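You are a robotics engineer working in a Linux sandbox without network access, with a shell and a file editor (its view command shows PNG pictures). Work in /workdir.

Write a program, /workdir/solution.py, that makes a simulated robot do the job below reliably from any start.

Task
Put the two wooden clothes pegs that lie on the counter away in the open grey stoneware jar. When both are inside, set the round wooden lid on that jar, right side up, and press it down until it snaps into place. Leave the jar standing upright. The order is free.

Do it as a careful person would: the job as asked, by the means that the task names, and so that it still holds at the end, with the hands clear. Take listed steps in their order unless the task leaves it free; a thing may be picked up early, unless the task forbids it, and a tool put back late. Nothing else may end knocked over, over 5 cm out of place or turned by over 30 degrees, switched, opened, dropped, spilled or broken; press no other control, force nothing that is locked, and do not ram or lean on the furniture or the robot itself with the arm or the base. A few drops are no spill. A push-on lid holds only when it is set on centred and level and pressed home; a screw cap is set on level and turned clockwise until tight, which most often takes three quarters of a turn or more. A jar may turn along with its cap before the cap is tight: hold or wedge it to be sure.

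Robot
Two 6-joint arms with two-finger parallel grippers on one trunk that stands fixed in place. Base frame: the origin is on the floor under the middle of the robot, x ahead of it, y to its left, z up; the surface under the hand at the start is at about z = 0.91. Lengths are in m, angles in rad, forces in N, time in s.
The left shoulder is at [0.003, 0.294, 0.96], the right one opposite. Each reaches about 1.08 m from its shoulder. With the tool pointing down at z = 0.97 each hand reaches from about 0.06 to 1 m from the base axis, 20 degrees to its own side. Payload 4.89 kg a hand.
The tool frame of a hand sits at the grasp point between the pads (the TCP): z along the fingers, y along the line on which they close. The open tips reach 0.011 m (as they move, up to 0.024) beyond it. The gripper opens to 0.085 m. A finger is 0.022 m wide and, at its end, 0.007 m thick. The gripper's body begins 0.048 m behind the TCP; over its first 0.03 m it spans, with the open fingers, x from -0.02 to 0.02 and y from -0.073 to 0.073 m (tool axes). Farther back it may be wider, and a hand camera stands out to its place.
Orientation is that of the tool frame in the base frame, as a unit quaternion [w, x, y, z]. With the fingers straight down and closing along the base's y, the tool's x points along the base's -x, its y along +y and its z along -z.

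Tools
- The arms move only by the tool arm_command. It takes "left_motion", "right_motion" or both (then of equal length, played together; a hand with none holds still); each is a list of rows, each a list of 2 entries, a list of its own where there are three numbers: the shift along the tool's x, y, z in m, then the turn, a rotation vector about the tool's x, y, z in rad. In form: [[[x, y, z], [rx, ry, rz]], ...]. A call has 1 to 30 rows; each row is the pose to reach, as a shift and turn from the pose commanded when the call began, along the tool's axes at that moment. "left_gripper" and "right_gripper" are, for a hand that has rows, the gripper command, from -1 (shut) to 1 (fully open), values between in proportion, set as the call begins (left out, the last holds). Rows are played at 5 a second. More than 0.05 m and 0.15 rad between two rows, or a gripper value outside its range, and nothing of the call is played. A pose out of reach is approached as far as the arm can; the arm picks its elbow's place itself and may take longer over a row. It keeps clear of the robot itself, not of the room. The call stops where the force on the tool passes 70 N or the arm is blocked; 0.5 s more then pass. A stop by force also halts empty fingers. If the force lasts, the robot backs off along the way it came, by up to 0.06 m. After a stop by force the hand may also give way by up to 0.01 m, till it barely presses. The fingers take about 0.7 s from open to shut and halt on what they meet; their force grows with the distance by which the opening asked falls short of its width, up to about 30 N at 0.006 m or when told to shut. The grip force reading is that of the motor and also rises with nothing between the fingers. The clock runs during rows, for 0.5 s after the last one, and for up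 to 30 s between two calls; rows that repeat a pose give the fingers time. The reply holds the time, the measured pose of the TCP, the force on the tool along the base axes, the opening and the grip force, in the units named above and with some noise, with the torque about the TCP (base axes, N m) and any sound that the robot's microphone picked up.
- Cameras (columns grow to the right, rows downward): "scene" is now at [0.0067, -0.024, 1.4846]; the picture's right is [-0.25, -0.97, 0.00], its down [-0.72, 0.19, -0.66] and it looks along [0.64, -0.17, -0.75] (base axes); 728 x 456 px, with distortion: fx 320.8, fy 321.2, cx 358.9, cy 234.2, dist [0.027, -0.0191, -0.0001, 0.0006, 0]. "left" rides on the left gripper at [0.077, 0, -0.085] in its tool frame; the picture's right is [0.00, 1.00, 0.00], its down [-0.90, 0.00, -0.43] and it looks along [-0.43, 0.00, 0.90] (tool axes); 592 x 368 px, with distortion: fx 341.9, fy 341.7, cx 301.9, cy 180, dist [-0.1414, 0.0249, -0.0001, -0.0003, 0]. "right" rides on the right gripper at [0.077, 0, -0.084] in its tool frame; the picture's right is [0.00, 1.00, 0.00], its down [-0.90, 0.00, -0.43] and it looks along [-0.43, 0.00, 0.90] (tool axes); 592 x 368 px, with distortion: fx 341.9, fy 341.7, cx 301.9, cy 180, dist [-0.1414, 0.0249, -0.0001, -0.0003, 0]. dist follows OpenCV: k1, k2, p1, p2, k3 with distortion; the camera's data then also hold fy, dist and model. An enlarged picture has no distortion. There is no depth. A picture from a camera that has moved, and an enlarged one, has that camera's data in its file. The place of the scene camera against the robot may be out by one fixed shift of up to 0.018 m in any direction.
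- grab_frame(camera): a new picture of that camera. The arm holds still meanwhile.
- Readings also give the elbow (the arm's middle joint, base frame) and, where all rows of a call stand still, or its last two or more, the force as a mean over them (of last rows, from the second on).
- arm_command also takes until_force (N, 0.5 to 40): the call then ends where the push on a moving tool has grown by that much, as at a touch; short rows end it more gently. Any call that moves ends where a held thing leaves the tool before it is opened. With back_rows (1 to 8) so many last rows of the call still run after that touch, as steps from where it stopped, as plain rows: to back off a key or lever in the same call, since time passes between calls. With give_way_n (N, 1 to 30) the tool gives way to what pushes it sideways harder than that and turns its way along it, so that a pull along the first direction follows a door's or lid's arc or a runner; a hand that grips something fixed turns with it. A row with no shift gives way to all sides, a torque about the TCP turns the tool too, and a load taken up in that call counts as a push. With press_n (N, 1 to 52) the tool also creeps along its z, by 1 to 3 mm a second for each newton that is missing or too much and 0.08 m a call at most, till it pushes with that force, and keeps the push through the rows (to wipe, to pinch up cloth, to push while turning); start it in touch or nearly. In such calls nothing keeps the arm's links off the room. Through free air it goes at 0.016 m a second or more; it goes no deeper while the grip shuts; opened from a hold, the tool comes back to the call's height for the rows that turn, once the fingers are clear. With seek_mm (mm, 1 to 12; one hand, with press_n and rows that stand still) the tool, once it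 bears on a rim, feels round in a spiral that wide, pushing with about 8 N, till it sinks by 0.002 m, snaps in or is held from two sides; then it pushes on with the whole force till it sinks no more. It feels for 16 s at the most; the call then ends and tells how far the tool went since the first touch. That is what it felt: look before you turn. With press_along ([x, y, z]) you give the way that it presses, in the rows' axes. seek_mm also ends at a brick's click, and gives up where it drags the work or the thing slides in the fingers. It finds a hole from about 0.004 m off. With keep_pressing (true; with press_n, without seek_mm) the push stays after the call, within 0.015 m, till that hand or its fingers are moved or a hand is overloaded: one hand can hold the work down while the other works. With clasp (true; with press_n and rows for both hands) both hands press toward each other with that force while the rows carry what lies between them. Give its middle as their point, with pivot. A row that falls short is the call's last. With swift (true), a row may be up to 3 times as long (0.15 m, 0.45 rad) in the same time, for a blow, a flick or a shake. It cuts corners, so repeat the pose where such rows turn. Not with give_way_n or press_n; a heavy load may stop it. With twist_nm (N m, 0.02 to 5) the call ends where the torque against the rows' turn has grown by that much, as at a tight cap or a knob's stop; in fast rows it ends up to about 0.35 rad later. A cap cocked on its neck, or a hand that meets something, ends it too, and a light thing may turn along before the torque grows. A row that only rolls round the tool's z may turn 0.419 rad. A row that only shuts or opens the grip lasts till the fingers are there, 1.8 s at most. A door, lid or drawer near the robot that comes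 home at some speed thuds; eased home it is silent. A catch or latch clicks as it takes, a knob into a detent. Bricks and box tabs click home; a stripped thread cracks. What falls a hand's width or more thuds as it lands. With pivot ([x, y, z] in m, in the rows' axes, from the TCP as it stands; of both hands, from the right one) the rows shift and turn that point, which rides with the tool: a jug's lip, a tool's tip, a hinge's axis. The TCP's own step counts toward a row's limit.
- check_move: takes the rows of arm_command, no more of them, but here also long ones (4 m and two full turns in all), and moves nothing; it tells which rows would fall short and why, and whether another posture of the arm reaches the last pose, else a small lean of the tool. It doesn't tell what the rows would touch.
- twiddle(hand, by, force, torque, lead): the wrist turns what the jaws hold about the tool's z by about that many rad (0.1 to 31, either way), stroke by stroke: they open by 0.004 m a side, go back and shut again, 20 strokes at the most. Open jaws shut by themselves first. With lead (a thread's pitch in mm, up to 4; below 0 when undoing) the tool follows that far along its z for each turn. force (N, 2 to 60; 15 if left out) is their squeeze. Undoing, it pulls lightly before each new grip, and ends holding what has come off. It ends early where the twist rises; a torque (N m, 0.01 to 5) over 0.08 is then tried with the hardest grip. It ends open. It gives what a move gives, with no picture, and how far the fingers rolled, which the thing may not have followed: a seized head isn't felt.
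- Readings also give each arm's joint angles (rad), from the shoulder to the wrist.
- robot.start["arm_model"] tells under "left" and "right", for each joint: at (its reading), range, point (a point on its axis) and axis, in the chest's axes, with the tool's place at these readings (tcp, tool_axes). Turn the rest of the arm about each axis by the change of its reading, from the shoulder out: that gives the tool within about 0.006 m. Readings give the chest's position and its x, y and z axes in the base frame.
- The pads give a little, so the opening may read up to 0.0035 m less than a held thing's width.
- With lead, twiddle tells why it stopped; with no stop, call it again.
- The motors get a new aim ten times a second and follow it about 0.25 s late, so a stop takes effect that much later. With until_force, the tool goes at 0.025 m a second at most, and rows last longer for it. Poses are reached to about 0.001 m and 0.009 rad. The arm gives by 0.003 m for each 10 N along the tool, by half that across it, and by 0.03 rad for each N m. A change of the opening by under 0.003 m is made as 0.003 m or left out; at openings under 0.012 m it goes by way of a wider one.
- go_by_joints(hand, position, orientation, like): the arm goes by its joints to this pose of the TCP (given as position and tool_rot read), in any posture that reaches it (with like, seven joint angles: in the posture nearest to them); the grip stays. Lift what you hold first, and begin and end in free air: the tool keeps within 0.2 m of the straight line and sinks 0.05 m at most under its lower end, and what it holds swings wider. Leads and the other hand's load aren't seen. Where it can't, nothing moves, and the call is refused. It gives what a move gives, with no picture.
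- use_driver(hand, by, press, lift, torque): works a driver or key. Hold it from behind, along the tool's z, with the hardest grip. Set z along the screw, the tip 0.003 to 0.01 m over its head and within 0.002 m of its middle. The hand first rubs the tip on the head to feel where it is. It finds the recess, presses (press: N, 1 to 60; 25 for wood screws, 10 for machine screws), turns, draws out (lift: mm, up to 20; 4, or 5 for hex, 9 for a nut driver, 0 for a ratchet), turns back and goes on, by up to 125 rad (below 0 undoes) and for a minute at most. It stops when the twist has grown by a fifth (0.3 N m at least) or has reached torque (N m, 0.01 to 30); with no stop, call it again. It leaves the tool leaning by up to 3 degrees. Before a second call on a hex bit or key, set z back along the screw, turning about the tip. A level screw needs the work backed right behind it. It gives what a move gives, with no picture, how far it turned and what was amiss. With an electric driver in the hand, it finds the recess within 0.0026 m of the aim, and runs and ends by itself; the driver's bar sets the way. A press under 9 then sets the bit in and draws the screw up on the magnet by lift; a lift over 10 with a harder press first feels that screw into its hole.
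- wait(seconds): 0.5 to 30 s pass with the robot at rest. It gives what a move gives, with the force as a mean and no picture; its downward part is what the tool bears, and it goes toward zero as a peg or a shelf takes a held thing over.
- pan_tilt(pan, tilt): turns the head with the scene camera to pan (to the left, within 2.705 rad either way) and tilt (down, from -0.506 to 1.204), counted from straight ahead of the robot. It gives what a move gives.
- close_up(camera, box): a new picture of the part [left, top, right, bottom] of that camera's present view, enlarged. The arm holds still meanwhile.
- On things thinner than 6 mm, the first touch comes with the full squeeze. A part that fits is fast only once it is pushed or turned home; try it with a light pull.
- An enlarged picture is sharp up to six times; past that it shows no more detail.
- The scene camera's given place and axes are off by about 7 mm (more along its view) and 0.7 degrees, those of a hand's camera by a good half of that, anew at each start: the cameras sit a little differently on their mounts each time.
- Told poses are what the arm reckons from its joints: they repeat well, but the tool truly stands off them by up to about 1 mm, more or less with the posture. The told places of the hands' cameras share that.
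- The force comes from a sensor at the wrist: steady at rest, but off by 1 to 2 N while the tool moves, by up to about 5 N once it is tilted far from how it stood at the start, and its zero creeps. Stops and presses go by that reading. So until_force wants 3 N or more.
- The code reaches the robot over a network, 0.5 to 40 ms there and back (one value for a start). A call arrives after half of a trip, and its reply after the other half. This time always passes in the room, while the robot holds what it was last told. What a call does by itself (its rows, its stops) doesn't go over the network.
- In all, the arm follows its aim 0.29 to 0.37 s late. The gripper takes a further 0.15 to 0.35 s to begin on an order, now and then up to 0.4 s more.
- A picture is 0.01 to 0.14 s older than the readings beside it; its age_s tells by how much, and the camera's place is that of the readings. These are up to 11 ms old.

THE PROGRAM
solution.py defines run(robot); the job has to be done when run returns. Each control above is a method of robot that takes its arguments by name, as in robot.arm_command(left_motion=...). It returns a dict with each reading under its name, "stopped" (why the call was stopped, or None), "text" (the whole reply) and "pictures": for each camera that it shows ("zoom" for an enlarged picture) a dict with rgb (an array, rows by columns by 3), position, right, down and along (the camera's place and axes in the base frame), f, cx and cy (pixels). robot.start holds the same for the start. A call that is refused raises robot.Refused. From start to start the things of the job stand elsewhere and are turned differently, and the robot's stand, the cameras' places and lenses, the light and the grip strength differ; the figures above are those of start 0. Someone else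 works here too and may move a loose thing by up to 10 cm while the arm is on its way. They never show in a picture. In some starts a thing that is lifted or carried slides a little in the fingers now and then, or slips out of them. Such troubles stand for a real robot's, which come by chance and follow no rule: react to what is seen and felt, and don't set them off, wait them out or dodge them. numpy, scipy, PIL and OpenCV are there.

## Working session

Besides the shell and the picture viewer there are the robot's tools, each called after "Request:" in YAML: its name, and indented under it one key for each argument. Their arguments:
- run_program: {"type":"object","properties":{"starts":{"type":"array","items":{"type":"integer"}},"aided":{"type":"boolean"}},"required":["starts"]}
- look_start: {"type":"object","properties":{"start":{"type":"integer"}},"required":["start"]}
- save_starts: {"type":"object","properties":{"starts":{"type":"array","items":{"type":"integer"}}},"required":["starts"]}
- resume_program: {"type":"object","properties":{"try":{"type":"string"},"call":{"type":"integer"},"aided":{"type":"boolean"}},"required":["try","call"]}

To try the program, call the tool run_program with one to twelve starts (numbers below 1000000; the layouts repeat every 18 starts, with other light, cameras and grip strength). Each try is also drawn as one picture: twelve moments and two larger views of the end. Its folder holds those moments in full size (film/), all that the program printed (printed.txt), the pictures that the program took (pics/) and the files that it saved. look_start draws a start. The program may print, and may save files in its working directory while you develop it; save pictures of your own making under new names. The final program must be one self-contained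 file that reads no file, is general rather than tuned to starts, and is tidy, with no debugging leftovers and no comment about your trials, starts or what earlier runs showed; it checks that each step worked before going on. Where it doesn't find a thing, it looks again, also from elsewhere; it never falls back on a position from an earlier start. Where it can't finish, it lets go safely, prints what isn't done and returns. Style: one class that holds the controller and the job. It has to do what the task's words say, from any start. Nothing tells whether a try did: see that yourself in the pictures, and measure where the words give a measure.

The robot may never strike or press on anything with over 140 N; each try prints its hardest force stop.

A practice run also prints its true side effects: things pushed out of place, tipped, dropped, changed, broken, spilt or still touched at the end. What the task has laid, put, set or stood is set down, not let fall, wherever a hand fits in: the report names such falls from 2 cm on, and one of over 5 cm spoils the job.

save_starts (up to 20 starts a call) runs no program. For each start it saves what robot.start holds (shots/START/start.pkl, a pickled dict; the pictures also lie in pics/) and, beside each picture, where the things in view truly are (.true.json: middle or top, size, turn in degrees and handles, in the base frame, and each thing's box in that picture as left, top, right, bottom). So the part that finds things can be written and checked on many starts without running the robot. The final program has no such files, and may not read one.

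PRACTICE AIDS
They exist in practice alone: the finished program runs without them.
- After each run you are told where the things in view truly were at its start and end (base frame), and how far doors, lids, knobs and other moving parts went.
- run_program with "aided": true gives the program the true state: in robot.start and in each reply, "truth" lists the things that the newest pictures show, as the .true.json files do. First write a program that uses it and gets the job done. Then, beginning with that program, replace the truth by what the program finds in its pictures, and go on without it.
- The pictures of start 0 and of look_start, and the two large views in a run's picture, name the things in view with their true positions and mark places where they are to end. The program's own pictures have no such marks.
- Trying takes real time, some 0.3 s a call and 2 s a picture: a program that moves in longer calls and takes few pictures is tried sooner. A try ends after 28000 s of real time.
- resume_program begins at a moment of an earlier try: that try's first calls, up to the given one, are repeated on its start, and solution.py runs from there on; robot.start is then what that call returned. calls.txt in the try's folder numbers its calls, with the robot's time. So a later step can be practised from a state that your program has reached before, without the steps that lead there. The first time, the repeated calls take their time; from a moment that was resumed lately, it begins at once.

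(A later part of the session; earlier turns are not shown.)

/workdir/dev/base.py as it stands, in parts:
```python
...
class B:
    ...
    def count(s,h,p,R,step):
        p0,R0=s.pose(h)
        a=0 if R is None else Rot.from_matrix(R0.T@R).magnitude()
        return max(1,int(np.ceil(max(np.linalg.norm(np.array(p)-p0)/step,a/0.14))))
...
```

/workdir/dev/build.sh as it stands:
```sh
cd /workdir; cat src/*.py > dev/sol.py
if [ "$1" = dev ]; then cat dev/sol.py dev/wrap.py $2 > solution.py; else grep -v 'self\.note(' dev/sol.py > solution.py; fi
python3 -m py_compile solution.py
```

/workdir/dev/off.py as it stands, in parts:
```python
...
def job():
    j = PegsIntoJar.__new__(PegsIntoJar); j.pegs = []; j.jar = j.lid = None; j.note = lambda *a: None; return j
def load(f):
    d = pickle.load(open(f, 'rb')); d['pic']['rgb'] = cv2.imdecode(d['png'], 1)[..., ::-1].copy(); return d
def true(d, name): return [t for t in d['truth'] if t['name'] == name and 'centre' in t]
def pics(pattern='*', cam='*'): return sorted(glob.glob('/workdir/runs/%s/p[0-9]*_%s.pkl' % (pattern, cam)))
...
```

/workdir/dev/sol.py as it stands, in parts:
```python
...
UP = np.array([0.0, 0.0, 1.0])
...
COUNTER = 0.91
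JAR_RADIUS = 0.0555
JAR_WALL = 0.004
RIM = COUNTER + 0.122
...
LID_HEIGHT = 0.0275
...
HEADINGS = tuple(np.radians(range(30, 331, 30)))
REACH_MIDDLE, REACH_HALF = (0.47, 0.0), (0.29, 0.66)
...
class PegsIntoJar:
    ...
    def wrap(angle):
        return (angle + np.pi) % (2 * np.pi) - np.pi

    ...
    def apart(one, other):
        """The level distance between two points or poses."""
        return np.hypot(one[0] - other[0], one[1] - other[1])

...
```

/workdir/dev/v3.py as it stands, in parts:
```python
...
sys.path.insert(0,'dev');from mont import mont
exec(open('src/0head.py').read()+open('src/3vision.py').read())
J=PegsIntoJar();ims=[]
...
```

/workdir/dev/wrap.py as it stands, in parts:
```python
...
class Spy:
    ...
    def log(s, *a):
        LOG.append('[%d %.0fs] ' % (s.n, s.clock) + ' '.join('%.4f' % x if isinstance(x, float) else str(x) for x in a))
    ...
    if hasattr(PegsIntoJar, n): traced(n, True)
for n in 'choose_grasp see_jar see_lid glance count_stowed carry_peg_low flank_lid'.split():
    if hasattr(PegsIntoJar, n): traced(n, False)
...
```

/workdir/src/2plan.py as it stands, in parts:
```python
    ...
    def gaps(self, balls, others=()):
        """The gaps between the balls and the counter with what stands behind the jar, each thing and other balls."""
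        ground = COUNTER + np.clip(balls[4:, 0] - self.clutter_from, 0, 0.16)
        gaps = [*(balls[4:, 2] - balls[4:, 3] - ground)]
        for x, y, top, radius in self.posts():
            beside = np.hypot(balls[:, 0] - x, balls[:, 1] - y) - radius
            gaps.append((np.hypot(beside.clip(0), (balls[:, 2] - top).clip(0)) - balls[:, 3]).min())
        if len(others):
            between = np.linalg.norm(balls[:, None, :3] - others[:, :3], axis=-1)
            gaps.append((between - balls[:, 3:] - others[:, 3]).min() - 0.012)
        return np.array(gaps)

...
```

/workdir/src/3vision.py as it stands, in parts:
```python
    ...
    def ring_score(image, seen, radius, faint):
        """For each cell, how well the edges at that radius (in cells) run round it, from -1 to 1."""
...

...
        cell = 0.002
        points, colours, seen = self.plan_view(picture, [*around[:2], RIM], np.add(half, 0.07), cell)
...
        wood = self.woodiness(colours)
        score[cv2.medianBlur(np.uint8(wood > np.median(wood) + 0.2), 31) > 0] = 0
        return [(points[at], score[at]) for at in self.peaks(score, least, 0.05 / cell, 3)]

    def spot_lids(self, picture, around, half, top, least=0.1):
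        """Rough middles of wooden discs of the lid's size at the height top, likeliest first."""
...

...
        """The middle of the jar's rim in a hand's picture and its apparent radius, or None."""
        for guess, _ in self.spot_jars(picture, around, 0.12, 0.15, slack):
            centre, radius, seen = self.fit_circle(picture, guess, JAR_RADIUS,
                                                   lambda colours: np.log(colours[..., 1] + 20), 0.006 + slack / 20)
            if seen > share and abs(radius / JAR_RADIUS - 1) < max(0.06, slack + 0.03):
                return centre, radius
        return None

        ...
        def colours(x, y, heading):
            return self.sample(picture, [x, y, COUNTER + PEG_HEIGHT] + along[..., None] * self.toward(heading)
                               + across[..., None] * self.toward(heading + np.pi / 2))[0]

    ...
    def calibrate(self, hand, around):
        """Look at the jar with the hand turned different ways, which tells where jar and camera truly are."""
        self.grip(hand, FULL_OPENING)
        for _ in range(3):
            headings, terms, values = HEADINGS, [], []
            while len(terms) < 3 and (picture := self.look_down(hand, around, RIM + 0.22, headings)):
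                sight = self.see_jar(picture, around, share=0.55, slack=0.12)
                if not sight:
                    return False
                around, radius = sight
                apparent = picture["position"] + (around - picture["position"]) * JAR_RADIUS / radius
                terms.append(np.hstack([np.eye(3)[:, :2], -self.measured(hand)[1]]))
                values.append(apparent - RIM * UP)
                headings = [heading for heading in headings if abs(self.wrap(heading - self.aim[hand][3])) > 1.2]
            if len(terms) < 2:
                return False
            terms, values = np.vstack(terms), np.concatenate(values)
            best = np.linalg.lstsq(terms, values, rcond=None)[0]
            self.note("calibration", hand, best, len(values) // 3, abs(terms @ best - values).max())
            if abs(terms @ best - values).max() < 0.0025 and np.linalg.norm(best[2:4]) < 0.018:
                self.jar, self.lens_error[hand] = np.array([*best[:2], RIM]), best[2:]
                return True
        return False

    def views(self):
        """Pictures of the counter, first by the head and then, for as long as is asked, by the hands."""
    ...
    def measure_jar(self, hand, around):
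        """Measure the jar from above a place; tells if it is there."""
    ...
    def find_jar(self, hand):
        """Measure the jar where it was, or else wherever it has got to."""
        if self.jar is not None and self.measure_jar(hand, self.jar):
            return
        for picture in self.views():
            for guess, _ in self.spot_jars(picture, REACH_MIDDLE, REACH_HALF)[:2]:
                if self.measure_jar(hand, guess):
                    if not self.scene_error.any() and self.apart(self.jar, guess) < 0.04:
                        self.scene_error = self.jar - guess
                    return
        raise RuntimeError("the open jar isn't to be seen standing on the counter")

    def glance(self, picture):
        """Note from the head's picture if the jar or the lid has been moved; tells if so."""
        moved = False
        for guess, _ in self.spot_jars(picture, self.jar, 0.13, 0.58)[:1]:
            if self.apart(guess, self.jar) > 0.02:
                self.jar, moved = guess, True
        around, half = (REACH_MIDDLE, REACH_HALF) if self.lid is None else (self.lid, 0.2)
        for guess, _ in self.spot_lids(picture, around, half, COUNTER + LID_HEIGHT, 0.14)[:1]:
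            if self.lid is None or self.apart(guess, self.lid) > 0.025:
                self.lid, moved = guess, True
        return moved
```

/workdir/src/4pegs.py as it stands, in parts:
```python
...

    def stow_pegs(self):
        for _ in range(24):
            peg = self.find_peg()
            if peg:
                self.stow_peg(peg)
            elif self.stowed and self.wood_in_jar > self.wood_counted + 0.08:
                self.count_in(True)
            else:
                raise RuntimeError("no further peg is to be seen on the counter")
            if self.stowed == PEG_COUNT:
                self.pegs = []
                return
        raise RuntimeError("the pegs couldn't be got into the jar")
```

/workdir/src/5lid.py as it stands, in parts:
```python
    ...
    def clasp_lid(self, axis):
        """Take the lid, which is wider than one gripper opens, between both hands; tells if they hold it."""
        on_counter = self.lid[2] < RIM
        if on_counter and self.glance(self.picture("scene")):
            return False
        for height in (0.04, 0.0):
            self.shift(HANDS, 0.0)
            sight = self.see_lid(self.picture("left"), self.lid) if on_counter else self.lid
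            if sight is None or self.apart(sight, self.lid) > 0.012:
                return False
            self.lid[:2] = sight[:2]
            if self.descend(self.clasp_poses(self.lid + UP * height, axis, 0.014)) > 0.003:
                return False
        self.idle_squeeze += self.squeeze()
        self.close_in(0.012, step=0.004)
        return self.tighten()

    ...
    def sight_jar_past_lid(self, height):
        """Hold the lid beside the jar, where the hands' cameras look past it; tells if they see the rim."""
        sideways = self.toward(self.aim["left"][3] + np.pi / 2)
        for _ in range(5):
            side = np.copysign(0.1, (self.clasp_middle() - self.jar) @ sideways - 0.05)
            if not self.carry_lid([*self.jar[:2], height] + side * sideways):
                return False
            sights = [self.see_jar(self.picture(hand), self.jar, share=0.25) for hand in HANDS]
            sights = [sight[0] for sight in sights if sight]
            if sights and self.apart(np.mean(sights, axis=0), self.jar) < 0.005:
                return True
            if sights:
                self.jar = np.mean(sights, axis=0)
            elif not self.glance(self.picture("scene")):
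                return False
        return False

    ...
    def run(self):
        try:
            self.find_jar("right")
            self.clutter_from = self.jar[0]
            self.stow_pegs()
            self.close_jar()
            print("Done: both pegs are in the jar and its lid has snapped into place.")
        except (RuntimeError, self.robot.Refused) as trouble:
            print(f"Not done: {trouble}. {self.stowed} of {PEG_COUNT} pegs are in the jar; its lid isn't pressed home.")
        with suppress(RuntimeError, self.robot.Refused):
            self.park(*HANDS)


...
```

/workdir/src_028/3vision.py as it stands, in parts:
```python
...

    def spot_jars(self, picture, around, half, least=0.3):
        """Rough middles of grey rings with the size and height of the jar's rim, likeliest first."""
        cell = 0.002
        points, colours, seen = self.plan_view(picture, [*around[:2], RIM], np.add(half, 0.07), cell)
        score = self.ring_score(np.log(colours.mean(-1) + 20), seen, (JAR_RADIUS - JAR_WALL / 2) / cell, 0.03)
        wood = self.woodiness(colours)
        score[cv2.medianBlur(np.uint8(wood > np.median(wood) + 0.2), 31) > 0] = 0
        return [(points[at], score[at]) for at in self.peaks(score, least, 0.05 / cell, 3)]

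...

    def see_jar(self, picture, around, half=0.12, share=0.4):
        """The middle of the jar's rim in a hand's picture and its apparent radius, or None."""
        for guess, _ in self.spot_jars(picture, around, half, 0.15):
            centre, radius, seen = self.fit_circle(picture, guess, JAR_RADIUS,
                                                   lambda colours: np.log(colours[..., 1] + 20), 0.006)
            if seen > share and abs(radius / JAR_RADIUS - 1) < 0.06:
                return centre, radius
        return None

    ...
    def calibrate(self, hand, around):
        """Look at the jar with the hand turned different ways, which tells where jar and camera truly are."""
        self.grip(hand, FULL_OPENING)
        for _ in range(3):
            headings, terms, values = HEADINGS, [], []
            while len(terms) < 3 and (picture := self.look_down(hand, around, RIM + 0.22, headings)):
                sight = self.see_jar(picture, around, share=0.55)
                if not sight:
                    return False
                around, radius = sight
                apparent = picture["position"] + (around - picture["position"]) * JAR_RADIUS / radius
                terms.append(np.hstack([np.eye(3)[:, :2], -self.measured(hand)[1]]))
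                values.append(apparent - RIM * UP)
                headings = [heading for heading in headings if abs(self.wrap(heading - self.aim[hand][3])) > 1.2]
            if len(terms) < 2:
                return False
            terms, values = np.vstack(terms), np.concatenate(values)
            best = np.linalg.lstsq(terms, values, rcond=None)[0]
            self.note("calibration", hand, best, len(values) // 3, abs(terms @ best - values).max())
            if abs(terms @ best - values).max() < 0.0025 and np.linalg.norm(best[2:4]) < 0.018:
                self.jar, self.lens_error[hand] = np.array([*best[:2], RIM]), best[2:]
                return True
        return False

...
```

```bash
cd /workdir && grep -c slack src/3vision.py; python3 - <<'E'
def sub(f, a, b):
    s=open(f).read(); assert s.count(a)==1,(f,a,s.count(a)); open(f,'w').write(s.replace(a,b))
f='src/3vision.py'
sub(f,'''    def spot_jars(self, picture, around, half, least=0.3):
        """Rough middles of grey rings with the size and height of the jar's rim, likeliest first."""
''','''    def spot_jars(self, picture, around, half, least=0.3, slack=0.06):
        """Rough middles of grey rings as high as the jar's rim and, within a share, as large, likeliest first."""
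''')
sub(f,'''        score = self.ring_score(np.log(colours.mean(-1) + 20), seen, (JAR_RADIUS - JAR_WALL / 2) / cell, 0.03)
''','''        radii = (JAR_RADIUS - JAR_WALL / 2) / cell * np.arange(1 - slack, 1.01 + slack, 0.06)
        score = np.max([self.ring_score(np.log(colours.mean(-1) + 20), seen, radius, 0.03) for radius in radii], 0)
''')
sub(f,'''    def see_jar(self, picture, around, half=0.12, share=0.4):''','''    def see_jar(self, picture, around, share=0.4, slack=0.0):''')
sub(f,'''self.spot_jars(picture, around, half, 0.15):''','''self.spot_jars(picture, around, 0.12, 0.15, slack):''')
sub(f,'''np.log(colours[..., 1] + 20), 0.006)''','''np.log(colours[..., 1] + 20), 0.006 + slack / 20)''')
sub(f,'''abs(radius / JAR_RADIUS - 1) < 0.06:''','''abs(radius / JAR_RADIUS - 1) < max(0.06, slack + 0.03):''')
sub(f,'''self.see_jar(picture, around, share=0.55)''','''self.see_jar(picture, around, share=0.55, slack=0.12)''')
E
sh dev/build.sh dev
cat > /tmp/fp.py <<'E'
import sys; sys.path.insert(0,'/workdir/dev')
from off import *
from multiprocessing import Pool
cv2.setNumThreads(1)
def hand(f):
    d=load(f); p=d['pic']; j=job(); T=true(d,'stoneware jar')
    if not ('calibrate' in d['by'] or 'views' in d['by']): return
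    under=np.array([*p['position'][:2],RIM]); out=[]
    for dz in (0,-0.02,0.02):
        r=j.see_jar({**p,'position':p['position']+UP*dz},under,0.55,0.12)
        near=T and j.apart(T[0]['centre'],under)<0.06 and 'calibrate' in d['by']
        if r and not (T and j.apart(r[0],T[0]['centre'])<0.04): out.append(('FALSE',dz,r[0][:2],round(r[1],4)))
        if near and not r: out.append(('MISS',dz))
    return (f[14:],out)
def scene(f):
    d=load(f); p=d['pic']; j=job(); T=true(d,'stoneware jar')
    if d['jar'] is None: return
    c=T[0]['centre'] if T else d['jar']; row=[]
    for sl in (0,0.06):
        S=j.spot_jars(p,d['jar'],0.13,0.1,sl)
        row+=[max([x[1] for x in S if j.apart(x[0],c)<0.02],default=0),max([x[1] for x in S if j.apart(x[0],c)>0.02],default=0)]
    return row
with Pool() as P:
    R=[r for r in P.map(hand,pics('0[12][89]*','right')+pics('0[12][89]*','left')) if r]
    print(len(R)); [print(r) for r in R if r[1]]
    S=np.array([r for r in P.map(scene,pics('0[12][89]*','scene')) if r]); print(len(S)); print(np.percentile(S,[5,25,50,95,99,100],axis=0))
E
python3 /tmp/fp.py
```

```text
0
240
('029_start2018/p014_right.pkl', [('MISS', -0.02)])
('029_start2018/p026_right.pkl', [('MISS', -0.02)])
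281
[[0.304  0.3212 0.     0.3434]
 [0.7127 0.3452 0.7958 0.3747]
 [0.7634 0.3852 0.844  0.3994]
 [0.8565 0.4637 0.9196 0.4962]
 [0.8686 0.5049 0.9347 0.5348]
 [0.874  0.5805 0.9644 0.5805]]
```

```bash
cd /workdir && python3 - <<'E'
def sub(f, a, b):
    s=open(f).read(); assert s.count(a)==1,(f,a,s.count(a)); open(f,'w').write(s.replace(a,b))
f='src/3vision.py'
sub(f,'''        for _ in range(3):
            headings, terms, values = HEADINGS, [], []
''','''        for _ in range(4):
            before, headings, terms, values = around, HEADINGS, [], []
''')
sub(f,'''            if abs(terms @ best - values).max() < 0.0025 and np.linalg.norm(best[2:4]) < 0.018:
                self.jar, self.lens_error[hand] = np.array([*best[:2], RIM]), best[2:]
''','''            around = np.array([*best[:2], RIM])
            if abs(terms @ best - values).max() < 0.0025 and (len(values) > 6 or self.apart(around, before) < 0.005):
                self.jar, self.lens_error[hand] = around, best[2:]
''')
s=open(f).read()
a=s.index('''        for picture in self.views():
            for guess, _ in self.spot_jars(picture, REACH_MIDDLE''')
s=s[:a]+'''        for picture in self.views():
            if any(self.measure_jar(hand, guess) for guess, _ in self.spot_jars(picture, REACH_MIDDLE, REACH_HALF)[:2]):
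                return
        raise RuntimeError("the open jar isn't to be seen standing on the counter")

    def align_head(self):
        """Take the error of the head's camera from the jar, which a hand finds in one place before and after."""
        for _ in range(3):
            before, spots = self.jar, self.spot_jars(next(self.views()), self.jar, 0.06)
            self.find_jar("right")
            if spots and self.apart(self.jar, before) < 0.005:
                self.scene_error = self.jar - spots[0][0]
                return

    def jar_moved(self, picture):
        """Note from the head's picture if the jar has been moved; tells if so."""
        for guess, _ in self.spot_jars(picture, self.jar, 0.13, 0.62)[:1]:
            if self.apart(guess, self.jar) > 0.02:
                self.jar = guess
                return True
        return False

    def glance(self, picture):
        """Note from the head's picture where the jar and the lid are; tells if either has been moved."""
        moved = self.jar_moved(picture)
        around, half = (REACH_MIDDLE, REACH_HALF) if self.lid is None else (self.lid, 0.2)
        for guess, _ in self.spot_lids(picture, around, half, COUNTER + LID_HEIGHT, 0.14)[:1]:
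            if self.lid is None or self.apart(guess, self.lid) > 0.025:
                self.lid, moved = guess, True
        return moved

'''
open(f,'w').write(s)
f='src/5lid.py'
sub(f,'''if on_counter and self.glance(''','''if on_counter and self.jar_moved(''')
sub(f,'''elif not self.glance(''','''elif not self.jar_moved(''')
sub(f,'''            self.stow_pegs()
''','''            self.align_head()
            self.stow_pegs()
''')
sub('src/4pegs.py','''    def stow_pegs(self):
''','''    def stow_pegs(self):
        self.wood_counted = self.wood_in_jar
''')
sub('src/2plan.py','''self.clutter_from, 0, 0.16)''','''self.clutter_from, 0, 0.24)''')
sub('dev/wrap.py',"'choose_grasp see_jar see_lid glance","'choose_grasp see_jar see_lid jar_moved glance")
E
tail -c 200 src_028/3vision.py | cat -A | tail -3; sh dev/build.sh dev; awk 'length>120' src/*.py
```

```text
                self.lid, moved = guess, True$
        return moved$
$
```

Request:
run_program:
  starts: [2018,2025,2026,2027,2028,2029,2030,2031,2032,2033,2034,2035]
  aided: true

```text
start 2018: the program ran to its end; ended at 292 s after 241 calls; force stops 0; side effects: none; picture: runs/030_start2018/film.png
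truly, at the start (base frame, m): clothes peg middle [0.338, -0.27, 0.915], turned -112.0 degrees; clothes peg middle [0.302, -0.118, 0.915], turned -61.0 degrees; stoneware jar middle [0.594, 0.02, 0.971], turned 91.0 degrees; clothes peg leg middle [0.343, -0.277, 0.915], turned to -0.0 degrees (shut 0.0, open 16.0); radish seed dish middle [0.68, -0.34, 0.933], turned -90.0 degrees; clothes peg leg middle [0.311, -0.118, 0.915], turned to -0.0 degrees (shut 0.0, open 16.0); mesh lid middle [0.7, -0.1, 0.919], turned -90.0 degrees; lid middle [0.46, 0.15, 0.924], turned -90.0 degrees; measuring cup middle [0.83, -0.235, 0.936], turned 10.0 degrees; kitchen scale middle [0.65, -0.51, 0.919], turned -86.0 degrees; kitchen scale tare button middle [0.568, -0.571, 0.929], slid to -0.0 (shut 0.0, open 0.002)
truly, at the end (base frame, m): stoneware jar middle [0.594, 0.012, 0.971], turned 90.0 degrees; radish seed dish middle [0.68, -0.34, 0.933], turned -90.0 degrees; lid middle [0.594, 0.012, 1.036], turned -90.0 degrees; kitchen scale tare button middle [0.568, -0.571, 0.929], slid to -0.0 (shut 0.0, open 0.002)
truly, parts that move: clothes peg leg turns from 0 (shut) to 16 (open) degrees: -0 at the start, -0 to -0 on the way, -0 at the end; clothes peg leg turns from 0 (shut) to 16 (open) degrees: -0 at the start, -0 to -0 on the way, -0 at the end; kitchen scale tare button slides from 0 (shut) to 2 (open) mm: -0 at the start, -0 to -0 on the way, -0 at the end; clothes peg leg turns from 0 (shut) to 16 (open) degrees: -0 at the start, -0 to -0 on the way, -0 at the end; seed cupboard drawer slides from 0 (shut) to 475 (open) mm: 0 at the start, 0 to 0 on the way, 0 at the end; clothes peg leg turns from 0 (shut) to 16 (open) degrees: -0 at the start, -0 to -0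 on the way, -0 at the end; clothes peg leg turns from 0 (shut) to 16 (open) degrees: -0 at the start, -0 to -0 on the way, -0 at the end; clothes peg leg turns from 0 (shut) to 16 (open) degrees: -0 at the start, -0 to -0 on the way, -0 at the end
Done: both pegs are in the jar and its lid has snapped into place.

start 2025: the program ran to its end; ended at 302 s after 238 calls; force stops 0; side effects: none; picture: runs/030_start2025/film.png
truly, at the start (base frame, m): clothes peg middle [0.316, -0.19, 0.915], turned -38.0 degrees; clothes peg middle [0.335, -0.383, 0.915], turned -155.0 degrees; stoneware jar middle [0.572, -0.028, 0.971], turned 122.0 degrees; clothes peg leg middle [0.324, -0.187, 0.915], turned to -0.0 degrees (shut 0.0, open 16.0); lid middle [0.46, 0.2, 0.924], turned -90.0 degrees; clothes peg leg middle [0.334, -0.391, 0.915], turned to -0.0 degrees (shut 0.0, open 16.0); radish seed dish middle [0.68, -0.29, 0.933], turned -90.0 degrees
truly, at the end (base frame, m): stoneware jar middle [0.574, -0.034, 0.971], turned 119.0 degrees; lid middle [0.574, -0.034, 1.036], turned -90.0 degrees; kitchen scale tare button middle [0.568, -0.521, 0.929], slid to -0.0 (shut 0.0, open 0.002); radish seed dish middle [0.68, -0.29, 0.933], turned -90.0 degrees; kitchen scale middle [0.65, -0.46, 0.919], turned -86.0 degrees; rag middle [0.668, 0.282, 0.915], its own corners [[0.525, 0.359, 0.911], [0.624, 0.145, 0.911], [0.775, 0.189, 0.924], [0.586, 0.331, 0.914]], 61% lying open
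truly, parts that move: clothes peg leg turns from 0 (shut) to 16 (open) degrees: -0 at the start, -0 to -0 on the way, -0 at the end; clothes peg leg turns from 0 (shut) to 16 (open) degrees: -0 at the start, -0 to -0 on the way, -0 at the end; kitchen scale tare button slides from 0 (shut) to 2 (open) mm: -0 at the start, -0 to -0 on the way, -0 at the end; clothes peg leg turns from 0 (shut) to 16 (open) degrees: -0 at the start, -0 to -0 on the way, -0 at the end; seed cupboard drawer slides from 0 (shut) to 475 (open) mm: 0 at the start, 0 to 0 on the way, 0 at the end; clothes peg leg turns from 0 (shut) to 16 (open) degrees: -0 at the start, -0 to -0 on the way, -0 at the end; clothes peg leg turns from 0 (shut) to 16 (open) degrees: -0 at the start, -0 to -0 on the way, -0 at the end; clothes peg leg turns from 0 (shut) to 16 (open) degrees: -0 at the start, -0 to -0 on the way, -0 at the end
Done: both pegs are in the jar and its lid has snapped into place.

start 2026: the program ran to its end; ended at 274 s after 213 calls; force stops 0; side effects: none; picture: runs/030_start2026/film.png
truly, at the start (base frame, m): clothes peg middle [0.341, -0.185, 0.915], turned 135.0 degrees; clothes peg middle [0.309, -0.267, 0.915], turned 21.0 degrees; stoneware jar middle [0.558, -0.081, 0.971], turned -52.0 degrees; lid middle [0.46, 0.15, 0.924], turned -90.0 degrees; clothes peg leg middle [0.311, -0.259, 0.915], turned to -0.0 degrees (shut 0.0, open 16.0); clothes peg leg middle [0.332, -0.188, 0.915], turned to -0.0 degrees (shut 0.0, open 16.0); radish seed dish middle [0.68, -0.34, 0.933], turned -90.0 degrees; kitchen scale tare button middle [0.568, -0.571, 0.929], slid to -0.0 (shut 0.0, open 0.002); kitchen scale middle [0.65, -0.51, 0.919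], turned -86.0 degrees
truly, at the end (base frame, m): stoneware jar middle [0.558, -0.088, 0.971], turned -53.0 degrees; lid middle [0.558, -0.088, 1.036], turned -91.0 degrees; radish seed dish middle [0.68, -0.34, 0.933], turned -90.0 degrees; kitchen scale tare button middle [0.568, -0.571, 0.929], slid to -0.0 (shut 0.0, open 0.002)
truly, parts that move: clothes peg leg turns from 0 (shut) to 16 (open) degrees: -0 at the start, -0 to -0 on the way, -0 at the end; clothes peg leg turns from 0 (shut) to 16 (open) degrees: -0 at the start, -0 to -0 on the way, -0 at the end; kitchen scale tare button slides from 0 (shut) to 2 (open) mm: -0 at the start, -0 to -0 on the way, -0 at the end; seed cupboard drawer slides from 0 (shut) to 475 (open) mm: 0 at the start, 0 to 0 on the way, 0 at the end; clothes peg leg turns from 0 (shut) to 16 (open) degrees: -0 at the start, -0 to -0 on the way, -0 at the end; clothes peg leg turns from 0 (shut) to 16 (open) degrees: -0 at the start, -0 to -0 on the way, -0 at the end; clothes peg leg turns from 0 (shut) to 16 (open) degrees: -0 at the start, -0 to -0 on the way, -0 at the end; clothes peg leg turns from 0 (shut) to 16 (open) degrees: -0 at the start, -0 to -0 on the way, -0 at the end
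Done: both pegs are in the jar and its lid has snapped into place.

start 2027: the program ran to its end; ended at 249 s after 189 calls; force stops 0; side effects: none; picture: runs/030_start2027/film.png
truly, at the start (base frame, m): clothes peg middle [0.398, -0.094, 0.915], turned 148.0 degrees; clothes peg middle [0.407, -0.304, 0.915], turned -50.0 degrees; stoneware jar middle [0.56, 0.079, 0.971], turned 3.0 degrees; clothes peg leg middle [0.39, -0.098, 0.915], turned to -0.0 degrees (shut 0.0, open 16.0); lid middle [0.46, 0.25, 0.924], turned -90.0 degrees; clothes peg leg middle [0.416, -0.303, 0.915], turned to -0.0 degrees (shut 0.0, open 16.0); radish seed dish middle [0.68, -0.24, 0.933], turned -90.0 degrees; mesh lid middle [0.7, 0.0, 0.919], turned -90.0 degrees; rag middle [0.668, 0.332, 0.915], its own corners [[0.525, 0.409, 0.911], [0.624, 0.195, 0.911], [0.775, 0.239, 0.924], [0.586, 0.381, 0.914]], 61% lying open; radish seed pouch middle [0.77, 0.214, 0.973]
truly, at the end (base frame, m): stoneware jar middle [0.559, 0.075, 0.971], turned 3.0 degrees; lid middle [0.559, 0.075, 1.036], turned -89.0 degrees; kitchen scale tare button middle [0.568, -0.471, 0.929], slid to -0.0 (shut 0.0, open 0.002); kitchen scale middle [0.65, -0.41, 0.919], turned -86.0 degrees; rag middle [0.668, 0.332, 0.915], its own corners [[0.525, 0.409, 0.911], [0.624, 0.195, 0.911], [0.775, 0.239, 0.924], [0.586, 0.381, 0.914]], 61% lying open; radish seed dish middle [0.68, -0.24, 0.933], turned -90.0 degrees
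truly, parts that move: clothes peg leg turns from 0 (shut) to 16 (open) degrees: -0 at the start, -0 to -0 on the way, -0 at the end; clothes peg leg turns from 0 (shut) to 16 (open) degrees: -0 at the start, -0 to -0 on the way, -0 at the end; kitchen scale tare button slides from 0 (shut) to 2 (open) mm: -0 at the start, -0 to -0 on the way, -0 at the end; clothes peg leg turns from 0 (shut) to 16 (open) degrees: -0 at the start, -0 to -0 on the way, -0 at the end; seed cupboard drawer slides from 0 (shut) to 475 (open) mm: 0 at the start, 0 to 0 on the way, 0 at the end; dial turns from 0 (shut) to 355 (open) degrees: 0 at the start, 0 to 0 on the way, 0 at the end; clothes peg leg turns from 0 (shut) to 16 (open) degrees: -0 at the start, -0 to -0 on the way, -0 at the end; clothes peg leg turns from 0 (shut) to 16 (open) degrees: -0 at the start, -0 to -0 on the way, -0 at the end
Done: both pegs are in the jar and its lid has snapped into place.

start 2028: the program ran to its end; ended at 362 s after 286 calls; force stops 0; side effects: none; picture: runs/030_start2028/film.png
truly, at the start (base frame, m): clothes peg middle [0.38, -0.337, 0.915], turned -155.0 degrees; clothes peg middle [0.467, -0.277, 0.915], turned -146.0 degrees; stoneware jar middle [0.554, 0.036, 0.971], turned 167.0 degrees; clothes peg leg middle [0.467, -0.286, 0.915], turned to -0.0 degrees (shut 0.0, open 16.0); radish seed dish middle [0.68, -0.29, 0.933], turned -90.0 degrees; clothes peg leg middle [0.379, -0.345, 0.915], turned to -0.0 degrees (shut 0.0, open 16.0); lid middle [0.46, 0.2, 0.924], turned -90.0 degrees; mesh lid middle [0.7, -0.05, 0.919], turned -90.0 degrees; kitchen scale middle [0.65, -0.46, 0.919], turned -86.0 degrees; measuring cup middle [0.83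, -0.185, 0.936], turned 10.0 degrees; kitchen scale tare button middle [0.568, -0.521, 0.929], slid to -0.0 (shut 0.0, open 0.002)
truly, at the end (base frame, m): stoneware jar middle [0.554, 0.033, 0.971], turned 167.0 degrees; lid middle [0.554, 0.033, 1.036], turned -91.0 degrees; kitchen scale tare button middle [0.568, -0.521, 0.929], slid to -0.0 (shut 0.0, open 0.002); radish seed dish middle [0.68, -0.29, 0.933], turned -90.0 degrees; kitchen scale middle [0.65, -0.46, 0.919], turned -86.0 degrees; rag middle [0.668, 0.282, 0.915], its own corners [[0.525, 0.359, 0.911], [0.624, 0.145, 0.911], [0.775, 0.189, 0.924], [0.586, 0.331, 0.914]], 61% lying open
truly, parts that move: clothes peg leg turns from 0 (shut) to 16 (open) degrees: -0 at the start, -0 to -0 on the way, -0 at the end; clothes peg leg turns from 0 (shut) to 16 (open) degrees: -0 at the start, -0 to -0 on the way, -0 at the end; kitchen scale tare button slides from 0 (shut) to 2 (open) mm: -0 at the start, -0 to -0 on the way, -0 at the end; clothes peg leg turns from 0 (shut) to 16 (open) degrees: -0 at the start, -0 to -0 on the way, -0 at the end; seed cupboard drawer slides from 0 (shut) to 475 (open) mm: 0 at the start, 0 to 0 on the way, 0 at the end; clothes peg leg turns from 0 (shut) to 16 (open) degrees: -0 at the start, -0 to -0 on the way, -0 at the end; dial turns from 0 (shut) to 355 (open) degrees: 0 at the start, 0 to 0 on the way, 0 at the end; clothes peg leg turns from 0 (shut) to 16 (open) degrees: -0 at the start, -0 to -0 on the way, -0 at the end
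Done: both pegs are in the jar and its lid has snapped into place.

start 2029: the program ran to its end; ended at 250 s after 190 calls; force stops 0; side effects: none; picture: runs/030_start2029/film.png
truly, at the start (base frame, m): clothes peg middle [0.379, -0.031, 0.915], turned -169.0 degrees; clothes peg middle [0.441, -0.494, 0.915], turned 116.0 degrees; stoneware jar middle [0.555, -0.012, 0.971], turned -139.0 degrees; clothes peg leg middle [0.433, -0.494, 0.915], turned to -0.0 degrees (shut 0.0, open 16.0); lid middle [0.46, 0.15, 0.924], turned -90.0 degrees; radish seed dish middle [0.68, -0.34, 0.933], turned -90.0 degrees; clothes peg leg middle [0.376, -0.04, 0.915], turned to -0.0 degrees (shut 0.0, open 16.0); kitchen scale tare button middle [0.568, -0.571, 0.929], slid to -0.0 (shut 0.0, open 0.002); kitchen scale middle [0.65, -0.51, 0.919], turned -86.0 degrees
truly, at the end (base frame, m): stoneware jar middle [0.555, -0.016, 0.971], turned -142.0 degrees; lid middle [0.555, -0.016, 1.036], turned -91.0 degrees; radish seed dish middle [0.68, -0.34, 0.933], turned -90.0 degrees; kitchen scale tare button middle [0.568, -0.571, 0.929], slid to -0.0 (shut 0.0, open 0.002)
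truly, parts that move: clothes peg leg turns from 0 (shut) to 16 (open) degrees: -0 at the start, -0 to -0 on the way, -0 at the end; clothes peg leg turns from 0 (shut) to 16 (open) degrees: -0 at the start, -0 to -0 on the way, -0 at the end; kitchen scale tare button slides from 0 (shut) to 2 (open) mm: -0 at the start, -0 to -0 on the way, -0 at the end; clothes peg leg turns from 0 (shut) to 16 (open) degrees: -0 at the start, -0 to -0 on the way, -0 at the end; seed cupboard drawer slides from 0 (shut) to 475 (open) mm: 0 at the start, 0 to 0 on the way, 0 at the end; dial turns from 0 (shut) to 355 (open) degrees: 0 at the start, 0 to 0 on the way, 0 at the end; clothes peg leg turns from 0 (shut) to 16 (open) degrees: -0 at the start, -0 to -0 on the way, -0 at the end; clothes peg leg turns from 0 (shut) to 16 (open) degrees: -0 at the start, -0 to -0 on the way, -0 at the end
Done: both pegs are in the jar and its lid has snapped into place.

start 2030: the program ran to its end; ended at 309 s after 238 calls; force stops 0; side effects: none; picture: runs/030_start2030/film.png
truly, at the start (base frame, m): clothes peg middle [0.417, -0.205, 0.915], turned 101.0 degrees; clothes peg middle [0.27, -0.302, 0.915], turned 162.0 degrees; stoneware jar middle [0.557, 0.002, 0.971], turned 171.0 degrees; lid middle [0.46, 0.2, 0.924], turned -90.0 degrees; clothes peg leg middle [0.408, -0.202, 0.915], turned to -0.0 degrees (shut 0.0, open 16.0); radish seed dish middle [0.68, -0.29, 0.933], turned -90.0 degrees; clothes peg leg middle [0.263, -0.307, 0.915], turned to -0.0 degrees (shut 0.0, open 16.0); kitchen scale middle [0.65, -0.46, 0.919], turned -86.0 degrees; rag middle [0.668, 0.282, 0.915], its own corners [[0.525, 0.359, 0.911], [0.624, 0.145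, 0.911], [0.775, 0.189, 0.924], [0.586, 0.331, 0.914]], 61% lying open; kitchen scale tare button middle [0.568, -0.521, 0.929], slid to -0.0 (shut 0.0, open 0.002); radish seed pouch middle [0.77, 0.164, 0.973]; mesh lid middle [0.7, -0.05, 0.919], turned -90.0 degrees; measuring cup middle [0.83, -0.185, 0.936], turned 10.0 degrees
truly, at the end (base frame, m): stoneware jar middle [0.558, -0.005, 0.971], turned 169.0 degrees; kitchen scale tare button middle [0.568, -0.521, 0.929], slid to -0.0 (shut 0.0, open 0.002); lid middle [0.558, -0.005, 1.036], turned -87.0 degrees; radish seed dish middle [0.68, -0.29, 0.933], turned -90.0 degrees; kitchen scale middle [0.65, -0.46, 0.919], turned -86.0 degrees; rag middle [0.668, 0.282, 0.915], its own corners [[0.525, 0.359, 0.911], [0.624, 0.145, 0.911], [0.775, 0.189, 0.924], [0.586, 0.331, 0.914]], 61% lying open
truly, parts that move: clothes peg leg turns from 0 (shut) to 16 (open) degrees: -0 at the start, -0 to -0 on the way, -0 at the end; clothes peg leg turns from 0 (shut) to 16 (open) degrees: -0 at the start, -0 to -0 on the way, -0 at the end; kitchen scale tare button slides from 0 (shut) to 2 (open) mm: -0 at the start, -0 to -0 on the way, -0 at the end; clothes peg leg turns from 0 (shut) to 16 (open) degrees: -0 at the start, -0 to -0 on the way, -0 at the end; seed cupboard drawer slides from 0 (shut) to 475 (open) mm: 0 at the start, 0 to 0 on the way, 0 at the end; clothes peg leg turns from 0 (shut) to 16 (open) degrees: -0 at the start, -0 to -0 on the way, -0 at the end; clothes peg leg turns from 0 (shut) to 16 (open) degrees: -0 at the start, -0 to -0 on the way, -0 at the end; clothes peg leg turns from 0 (shut) to 16 (open) degrees: -0 at the start, -0 to -0 on the way, -0 at the end
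Done: both pegs are in the jar and its lid has snapped into place.

start 2031: the program ran to its end; ended at 268 s after 210 calls; force stops 0; side effects: none; picture: runs/030_start2031/film.png
truly, at the start (base frame, m): clothes peg middle [0.317, -0.048, 0.915], turned -90.0 degrees; clothes peg middle [0.468, -0.431, 0.915], turned -3.0 degrees; stoneware jar middle [0.556, 0.063, 0.971], turned 90.0 degrees; lid middle [0.46, 0.2, 0.924], turned -90.0 degrees; clothes peg leg middle [0.325, -0.053, 0.915], turned to -0.0 degrees (shut 0.0, open 16.0); radish seed dish middle [0.68, -0.29, 0.933], turned -90.0 degrees; clothes peg leg middle [0.473, -0.424, 0.915], turned to -0.0 degrees (shut 0.0, open 16.0); mesh lid middle [0.7, -0.05, 0.919], turned -90.0 degrees
truly, at the end (base frame, m): stoneware jar middle [0.554, 0.057, 0.971], turned 91.0 degrees; lid middle [0.554, 0.057, 1.036], turned -89.0 degrees; kitchen scale tare button middle [0.568, -0.521, 0.929], slid to -0.0 (shut 0.0, open 0.002); radish seed dish middle [0.68, -0.29, 0.933], turned -90.0 degrees; rag middle [0.668, 0.282, 0.915], its own corners [[0.525, 0.359, 0.911], [0.624, 0.145, 0.911], [0.775, 0.189, 0.924], [0.586, 0.331, 0.914]], 61% lying open; kitchen scale middle [0.65, -0.46, 0.919], turned -86.0 degrees
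truly, parts that move: clothes peg leg turns from 0 (shut) to 16 (open) degrees: -0 at the start, -0 to -0 on the way, -0 at the end; clothes peg leg turns from 0 (shut) to 16 (open) degrees: -0 at the start, -0 to -0 on the way, -0 at the end; clothes peg leg turns from 0 (shut) to 16 (open) degrees: -0 at the start, -0 to -0 on the way, -0 at the end; kitchen scale tare button slides from 0 (shut) to 2 (open) mm: -0 at the start, -0 to -0 on the way, -0 at the end; seed cupboard drawer slides from 0 (shut) to 475 (open) mm: 0 at the start, 0 to 0 on the way, 0 at the end; dial turns from 0 (shut) to 355 (open) degrees: 0 at the start, 0 to 0 on the way, 0 at the end; clothes peg leg turns from 0 (shut) to 16 (open) degrees: -0 at the start, -0 to -0 on the way, -0 at the end; clothes peg leg turns from 0 (shut) to 16 (open) degrees: -0 at the start, -0 to -0 on the way, -0 at the end
Done: both pegs are in the jar and its lid has snapped into place.

start 2032: the program ran to its end; ended at 286 s after 214 calls; force stops 0; side effects: none; picture: runs/030_start2032/film.png
truly, at the start (base frame, m): clothes peg middle [0.418, 0.034, 0.915], turned -175.0 degrees; clothes peg middle [0.246, -0.188, 0.915], turned 97.0 degrees; stoneware jar middle [0.551, 0.029, 0.971], turned 11.0 degrees; lid middle [0.46, 0.25, 0.924], turned -90.0 degrees; clothes peg leg middle [0.414, 0.026, 0.915], turned to -0.0 degrees (shut 0.0, open 16.0); clothes peg leg middle [0.238, -0.184, 0.915], turned to -0.0 degrees (shut 0.0, open 16.0)
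truly, at the end (base frame, m): stoneware jar middle [0.552, 0.025, 0.971], turned 10.0 degrees; kitchen scale tare button middle [0.568, -0.471, 0.929], slid to -0.0 (shut 0.0, open 0.002); lid middle [0.552, 0.025, 1.036], turned -88.0 degrees; kitchen scale middle [0.65, -0.41, 0.919], turned -86.0 degrees; rag middle [0.668, 0.332, 0.915], its own corners [[0.525, 0.409, 0.911], [0.624, 0.195, 0.911], [0.775, 0.239, 0.924], [0.586, 0.381, 0.914]], 61% lying open; radish seed dish middle [0.68, -0.24, 0.933], turned -90.0 degrees
truly, parts that move: clothes peg leg turns from 0 (shut) to 16 (open) degrees: -0 at the start, -0 to -0 on the way, -0 at the end; clothes peg leg turns from 0 (shut) to 16 (open) degrees: -0 at the start, -0 to -0 on the way, -0 at the end; kitchen scale tare button slides from 0 (shut) to 2 (open) mm: -0 at the start, -0 to -0 on the way, -0 at the end; clothes peg leg turns from 0 (shut) to 16 (open) degrees: -0 at the start, -0 to -0 on the way, -0 at the end; seed cupboard drawer slides from 0 (shut) to 475 (open) mm: 0 at the start, 0 to 0 on the way, 0 at the end; clothes peg leg turns from 0 (shut) to 16 (open) degrees: -0 at the start, -0 to -0 on the way, -0 at the end; clothes peg leg turns from 0 (shut) to 16 (open) degrees: -0 at the start, -0 to -0 on the way, -0 at the end; clothes peg leg turns from 0 (shut) to 16 (open) degrees: -0 at the start, -0 to -0 on the way, -0 at the end
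Done: both pegs are in the jar and its lid has snapped into place.

start 2033: the program ran to its end; ended at 273 s after 216 calls; force stops 0; side effects: none; picture: runs/030_start2033/film.png
truly, at the start (base frame, m): clothes peg middle [0.403, -0.177, 0.915], turned 44.0 degrees; clothes peg middle [0.318, -0.057, 0.915], turned -177.0 degrees; stoneware jar middle [0.58, 0.034, 0.971], turned 161.0 degrees; lid middle [0.46, 0.2, 0.924], turned -90.0 degrees; clothes peg leg middle [0.401, -0.168, 0.915], turned to -0.0 degrees (shut 0.0, open 16.0); clothes peg leg middle [0.314, -0.065, 0.915], turned to -0.0 degrees (shut 0.0, open 16.0); rag middle [0.668, 0.282, 0.915], its own corners [[0.525, 0.359, 0.911], [0.624, 0.145, 0.911], [0.775, 0.189, 0.924], [0.586, 0.331, 0.914]], 61% lying open; radish seed pouch middle [0.77, 0.164, 0.973]; radish seed dish middle [0.68, -0.29, 0.933], turned -90.0 degrees; mesh lid middle [0.7, -0.05, 0.919], turned -90.0 degrees
truly, at the end (base frame, m): stoneware jar middle [0.58, 0.027, 0.971], turned 161.0 degrees; kitchen scale tare button middle [0.568, -0.521, 0.929], slid to -0.0 (shut 0.0, open 0.002); lid middle [0.58, 0.027, 1.036], turned -89.0 degrees; radish seed dish middle [0.68, -0.29, 0.933], turned -90.0 degrees; kitchen scale middle [0.65, -0.46, 0.919], turned -86.0 degrees; rag middle [0.668, 0.282, 0.915], its own corners [[0.525, 0.359, 0.911], [0.624, 0.145, 0.911], [0.775, 0.189, 0.924], [0.586, 0.331, 0.914]], 61% lying open
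truly, parts that move: clothes peg leg turns from 0 (shut) to 16 (open) degrees: -0 at the start, -0 to -0 on the way, -0 at the end; clothes peg leg turns from 0 (shut) to 16 (open) degrees: -0 at the start, -0 to -0 on the way, -0 at the end; clothes peg leg turns from 0 (shut) to 16 (open) degrees: -0 at the start, -0 to -0 on the way, -0 at the end; kitchen scale tare button slides from 0 (shut) to 2 (open) mm: -0 at the start, -0 to -0 on the way, -0 at the end; seed cupboard drawer slides from 0 (shut) to 475 (open) mm: 0 at the start, 0 to 0 on the way, 0 at the end; clothes peg leg turns from 0 (shut) to 16 (open) degrees: 0.6 at the start, 0.6 to 0.6 on the way, 0.6 at the end; clothes peg leg turns from 0 (shut) to 16 (open) degrees: 0.6 at the start, 0.6 to 0.6 on the way, 0.6 at the end; clothes peg leg turns from 0 (shut) to 16 (open) degrees: 0.6 at the start, 0.6 to 0.6 on the way, 0.6 at the end
Done: both pegs are in the jar and its lid has snapped into place.

start 2034: the program ran to its end; ended at 281 s after 214 calls; force stops 0; side effects: none; picture: runs/030_start2034/film.png
truly, at the start (base frame, m): clothes peg middle [0.465, 0.02, 0.915], turned -70.0 degrees; clothes peg middle [0.424, -0.381, 0.915], turned 47.0 degrees; stoneware jar middle [0.618, -0.01, 0.971], turned 55.0 degrees; clothes peg leg middle [0.421, -0.372, 0.915], turned to -0.0 degrees (shut 0.0, open 16.0); lid middle [0.51, 0.2, 0.924], turned -90.0 degrees; clothes peg leg middle [0.473, 0.018, 0.915], turned to -0.0 degrees (shut 0.0, open 16.0)
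truly, at the end (base frame, m): stoneware jar middle [0.619, -0.014, 0.971], turned 55.0 degrees; kitchen scale tare button middle [0.618, -0.521, 0.929], slid to -0.0 (shut 0.0, open 0.002); lid middle [0.619, -0.014, 1.036], turned -90.0 degrees
truly, parts that move: clothes peg leg turns from 0 (shut) to 16 (open) degrees: -0 at the start, -0 to -0 on the way, -0 at the end; clothes peg leg turns from 0 (shut) to 16 (open) degrees: -0 at the start, -0 to -0 on the way, -0 at the end; clothes peg leg turns from 0 (shut) to 16 (open) degrees: -0 at the start, -0 to -0 on the way, -0 at the end; kitchen scale tare button slides from 0 (shut) to 2 (open) mm: -0 at the start, -0 to -0 on the way, -0 at the end; seed cupboard drawer slides from 0 (shut) to 475 (open) mm: 0 at the start, 0 to 0 on the way, 0 at the end; clothes peg leg turns from 0 (shut) to 16 (open) degrees: -0 at the start, -0 to -0 on the way, -0 at the end; clothes peg leg turns from 0 (shut) to 16 (open) degrees: -0 at the start, -0 to -0 on the way, -0 at the end; clothes peg leg turns from 0 (shut) to 16 (open) degrees: -0 at the start, -0 to -0 on the way, -0 at the end
Done: both pegs are in the jar and its lid has snapped into place.

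start 2035: the program ran to its end; ended at 301 s after 215 calls; force stops 0; side effects: none; picture: runs/030_start2035/film.png
truly, at the start (base frame, m): clothes peg middle [0.501, 0.055, 0.915], turned 9.0 degrees; clothes peg middle [0.45, -0.24, 0.915], turned 31.0 degrees; stoneware jar middle [0.63, 0.074, 0.971], turned -102.0 degrees; clothes peg leg middle [0.45, -0.231, 0.915], turned to -0.0 degrees (shut 0.0, open 16.0); lid middle [0.51, 0.25, 0.924], turned -90.0 degrees; clothes peg leg middle [0.504, 0.063, 0.915], turned to -0.0 degrees (shut 0.0, open 16.0); rag middle [0.718, 0.332, 0.915], its own corners [[0.575, 0.409, 0.911], [0.674, 0.195, 0.911], [0.825, 0.239, 0.924], [0.636, 0.381, 0.914]], 61% lying open; radish seed dish middle [0.73, -0.24, 0.933], turned -90.0 degrees; mesh lid middle [0.75, 0.0, 0.919], turned -90.0 degrees
truly, at the end (base frame, m): stoneware jar middle [0.631, 0.072, 0.971], turned -103.0 degrees; lid middle [0.631, 0.072, 1.036], turned -90.0 degrees; kitchen scale tare button middle [0.618, -0.471, 0.929], slid to -0.0 (shut 0.0, open 0.002)
truly, parts that move: clothes peg leg turns from 0 (shut) to 16 (open) degrees: -0 at the start, -0 to -0 on the way, -0 at the end; clothes peg leg turns from 0 (shut) to 16 (open) degrees: -0 at the start, -0 to -0 on the way, -0 at the end; clothes peg leg turns from 0 (shut) to 16 (open) degrees: -0 at the start, -0 to -0 on the way, -0 at the end; kitchen scale tare button slides from 0 (shut) to 2 (open) mm: -0 at the start, -0 to -0 on the way, -0 at the end; seed cupboard drawer slides from 0 (shut) to 475 (open) mm: 0 at the start, 0 to 0 on the way, 0 at the end; clothes peg leg turns from 0 (shut) to 16 (open) degrees: -0 at the start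, -0 to -0 on the way, -0 at the end; clothes peg leg turns from 0 (shut) to 16 (open) degrees: -0 at the start, -0 to -0 on the way, -0 at the end; clothes peg leg turns from 0 (shut) to 16 (open) degrees: -0 at the start, -0 to -0 on the way, -0 at the end
Done: both pegs are in the jar and its lid has snapped into place.
```

```bash
cd /workdir && cp -r src src_030; python3 dev/odd.py 030; for d in runs/030*; do grep -m1 count_stowed $d/log.txt | awk '{printf "%s ", $NF}'; grep -c calibration $d/log.txt | tr '\n' ';'; done; echo; sed -n '/\[4[0-9] /p;/\[5[0-2] /p' runs/029_start2004/log.txt | sed -E 's/jar \[[^]]*\] lid \[[^]]*\] //; s/\| lid.*//' | cut -c1-200
```

```text
2018 SLIP@49 no:carry_peg_low@49 no:bring_peg_to_jar@49 wT0.93 SLIP@115 no:carry_peg_low@115 lay_peg_handy@116 wT1.77 sank 3.2 touch 1.0 pressed 0.3
2025 lay_peg_handy@55 SLIP@74 no:take_peg@74 wT0.95 wT1.89 sank 2.9 touch 2.0 pressed 0.6
2026 SLIP@48 no:carry_peg_low@48 lay_peg_handy@49 wT1.01 wT2.02 sank 1.7 touch 2.9 pressed 1.4
2027 wT1.03 wT1.87 sank 1.8 touch 1.9 pressed 1.2 SLIP@185
2028 no:take_peg@50 lay_peg_handy@51 lay_peg_handy@79 SLIP@98 no:take_peg@98 wT1.02 lay_peg_handy@163 wT2.07 sank 0.3 touch 2.3 pressed 0.7
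2029 wT0.92 wT1.68 sank 1.3 touch 2.1 pressed 0.5
2030 no:take_peg@46 wT1.01 SLIP@111 no:carry_peg_low@111 lay_peg_handy@112 wT1.83 sank 1.1 touch 2.0 pressed 1.3
2031 lay_peg_handy@51 wT1.02 wT2.09 sank 2.1 touch 1.9 pressed 1.0 SLIP@206
2032 wT0.99 SLIP@85 no:carry_peg_low@85 no:bring_peg_to_jar@85 wT1.77 sank 1.6 touch 0.6 pressed 0.1
2033 lay_peg_handy@54 wT0.92 wT1.81 sank 1.6 touch 1.7 pressed 0.7
2034 lay_peg_handy@52 wT1.00 wT1.82 sank 1.9 touch 2.2 pressed 1.0
2035 wT1.04 lay_peg_handy@92 wT2.06 sank 0.3 touch 2.1 pressed 0.8
0.0000 2;0.0000 2;0.0000 2;0.0000 2;0.0000 2;0.0000 2;0.0000 2;0.0000 2;0.0000 2;0.0000 2;0.0000 2;0.0000 3;
[40 51s] take_peg right -> True TRUE peg [0.36, -0.109, 0.933] y-60 t0 | peg [0.257, -0.216, 0.915] y-114 t0 | jar [0.558, -0.018, 0.971] y31 t0 
[42 52s] carry_peg_low right -> True
[42 52s] bring_peg_to_jar right -> True TRUE peg [0.411, -0.072, 0.933] y-60 t0 | peg [0.257, -0.216, 0.915] y-114 t0 | jar [0.558, -0.018, 0.971] y31 t0 
[44 56s]    ! stopped in row 14 (right hand): the held thing left the tool; the commanded  0.0851 0.0000
[44 56s] hang_peg_into_jar right -> False TRUE peg [0.544, 0.005, 0.946] y167 t116 | peg [0.257, -0.216, 0.915] y-114 t0 | jar [0.558, -0.018, 0.971] y31 t0 
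[44 56s] set_peg_down right -> None TRUE peg [0.544, 0.005, 0.946] y167 t116 | peg [0.257, -0.216, 0.915] y-114 t0 | jar [0.558, -0.018, 0.971] y31 t0 
[49 60s] see_jar -> (array([ 0.5595, -0.0185,  1.032 ]), 0.055446919239710894)
[49 60s] count_stowed -> 0.9587
[49 60s] find_jar right -> None TRUE peg [0.547, -0.018, 0.919] y-171 t0 | peg [0.257, -0.216, 0.915] y-114 t0 | jar [0.558, -0.018, 0.971] y31 t0 
[49 60s]   # wood in jar False 0.0000 0.9587
[52 62s] glance -> False
```

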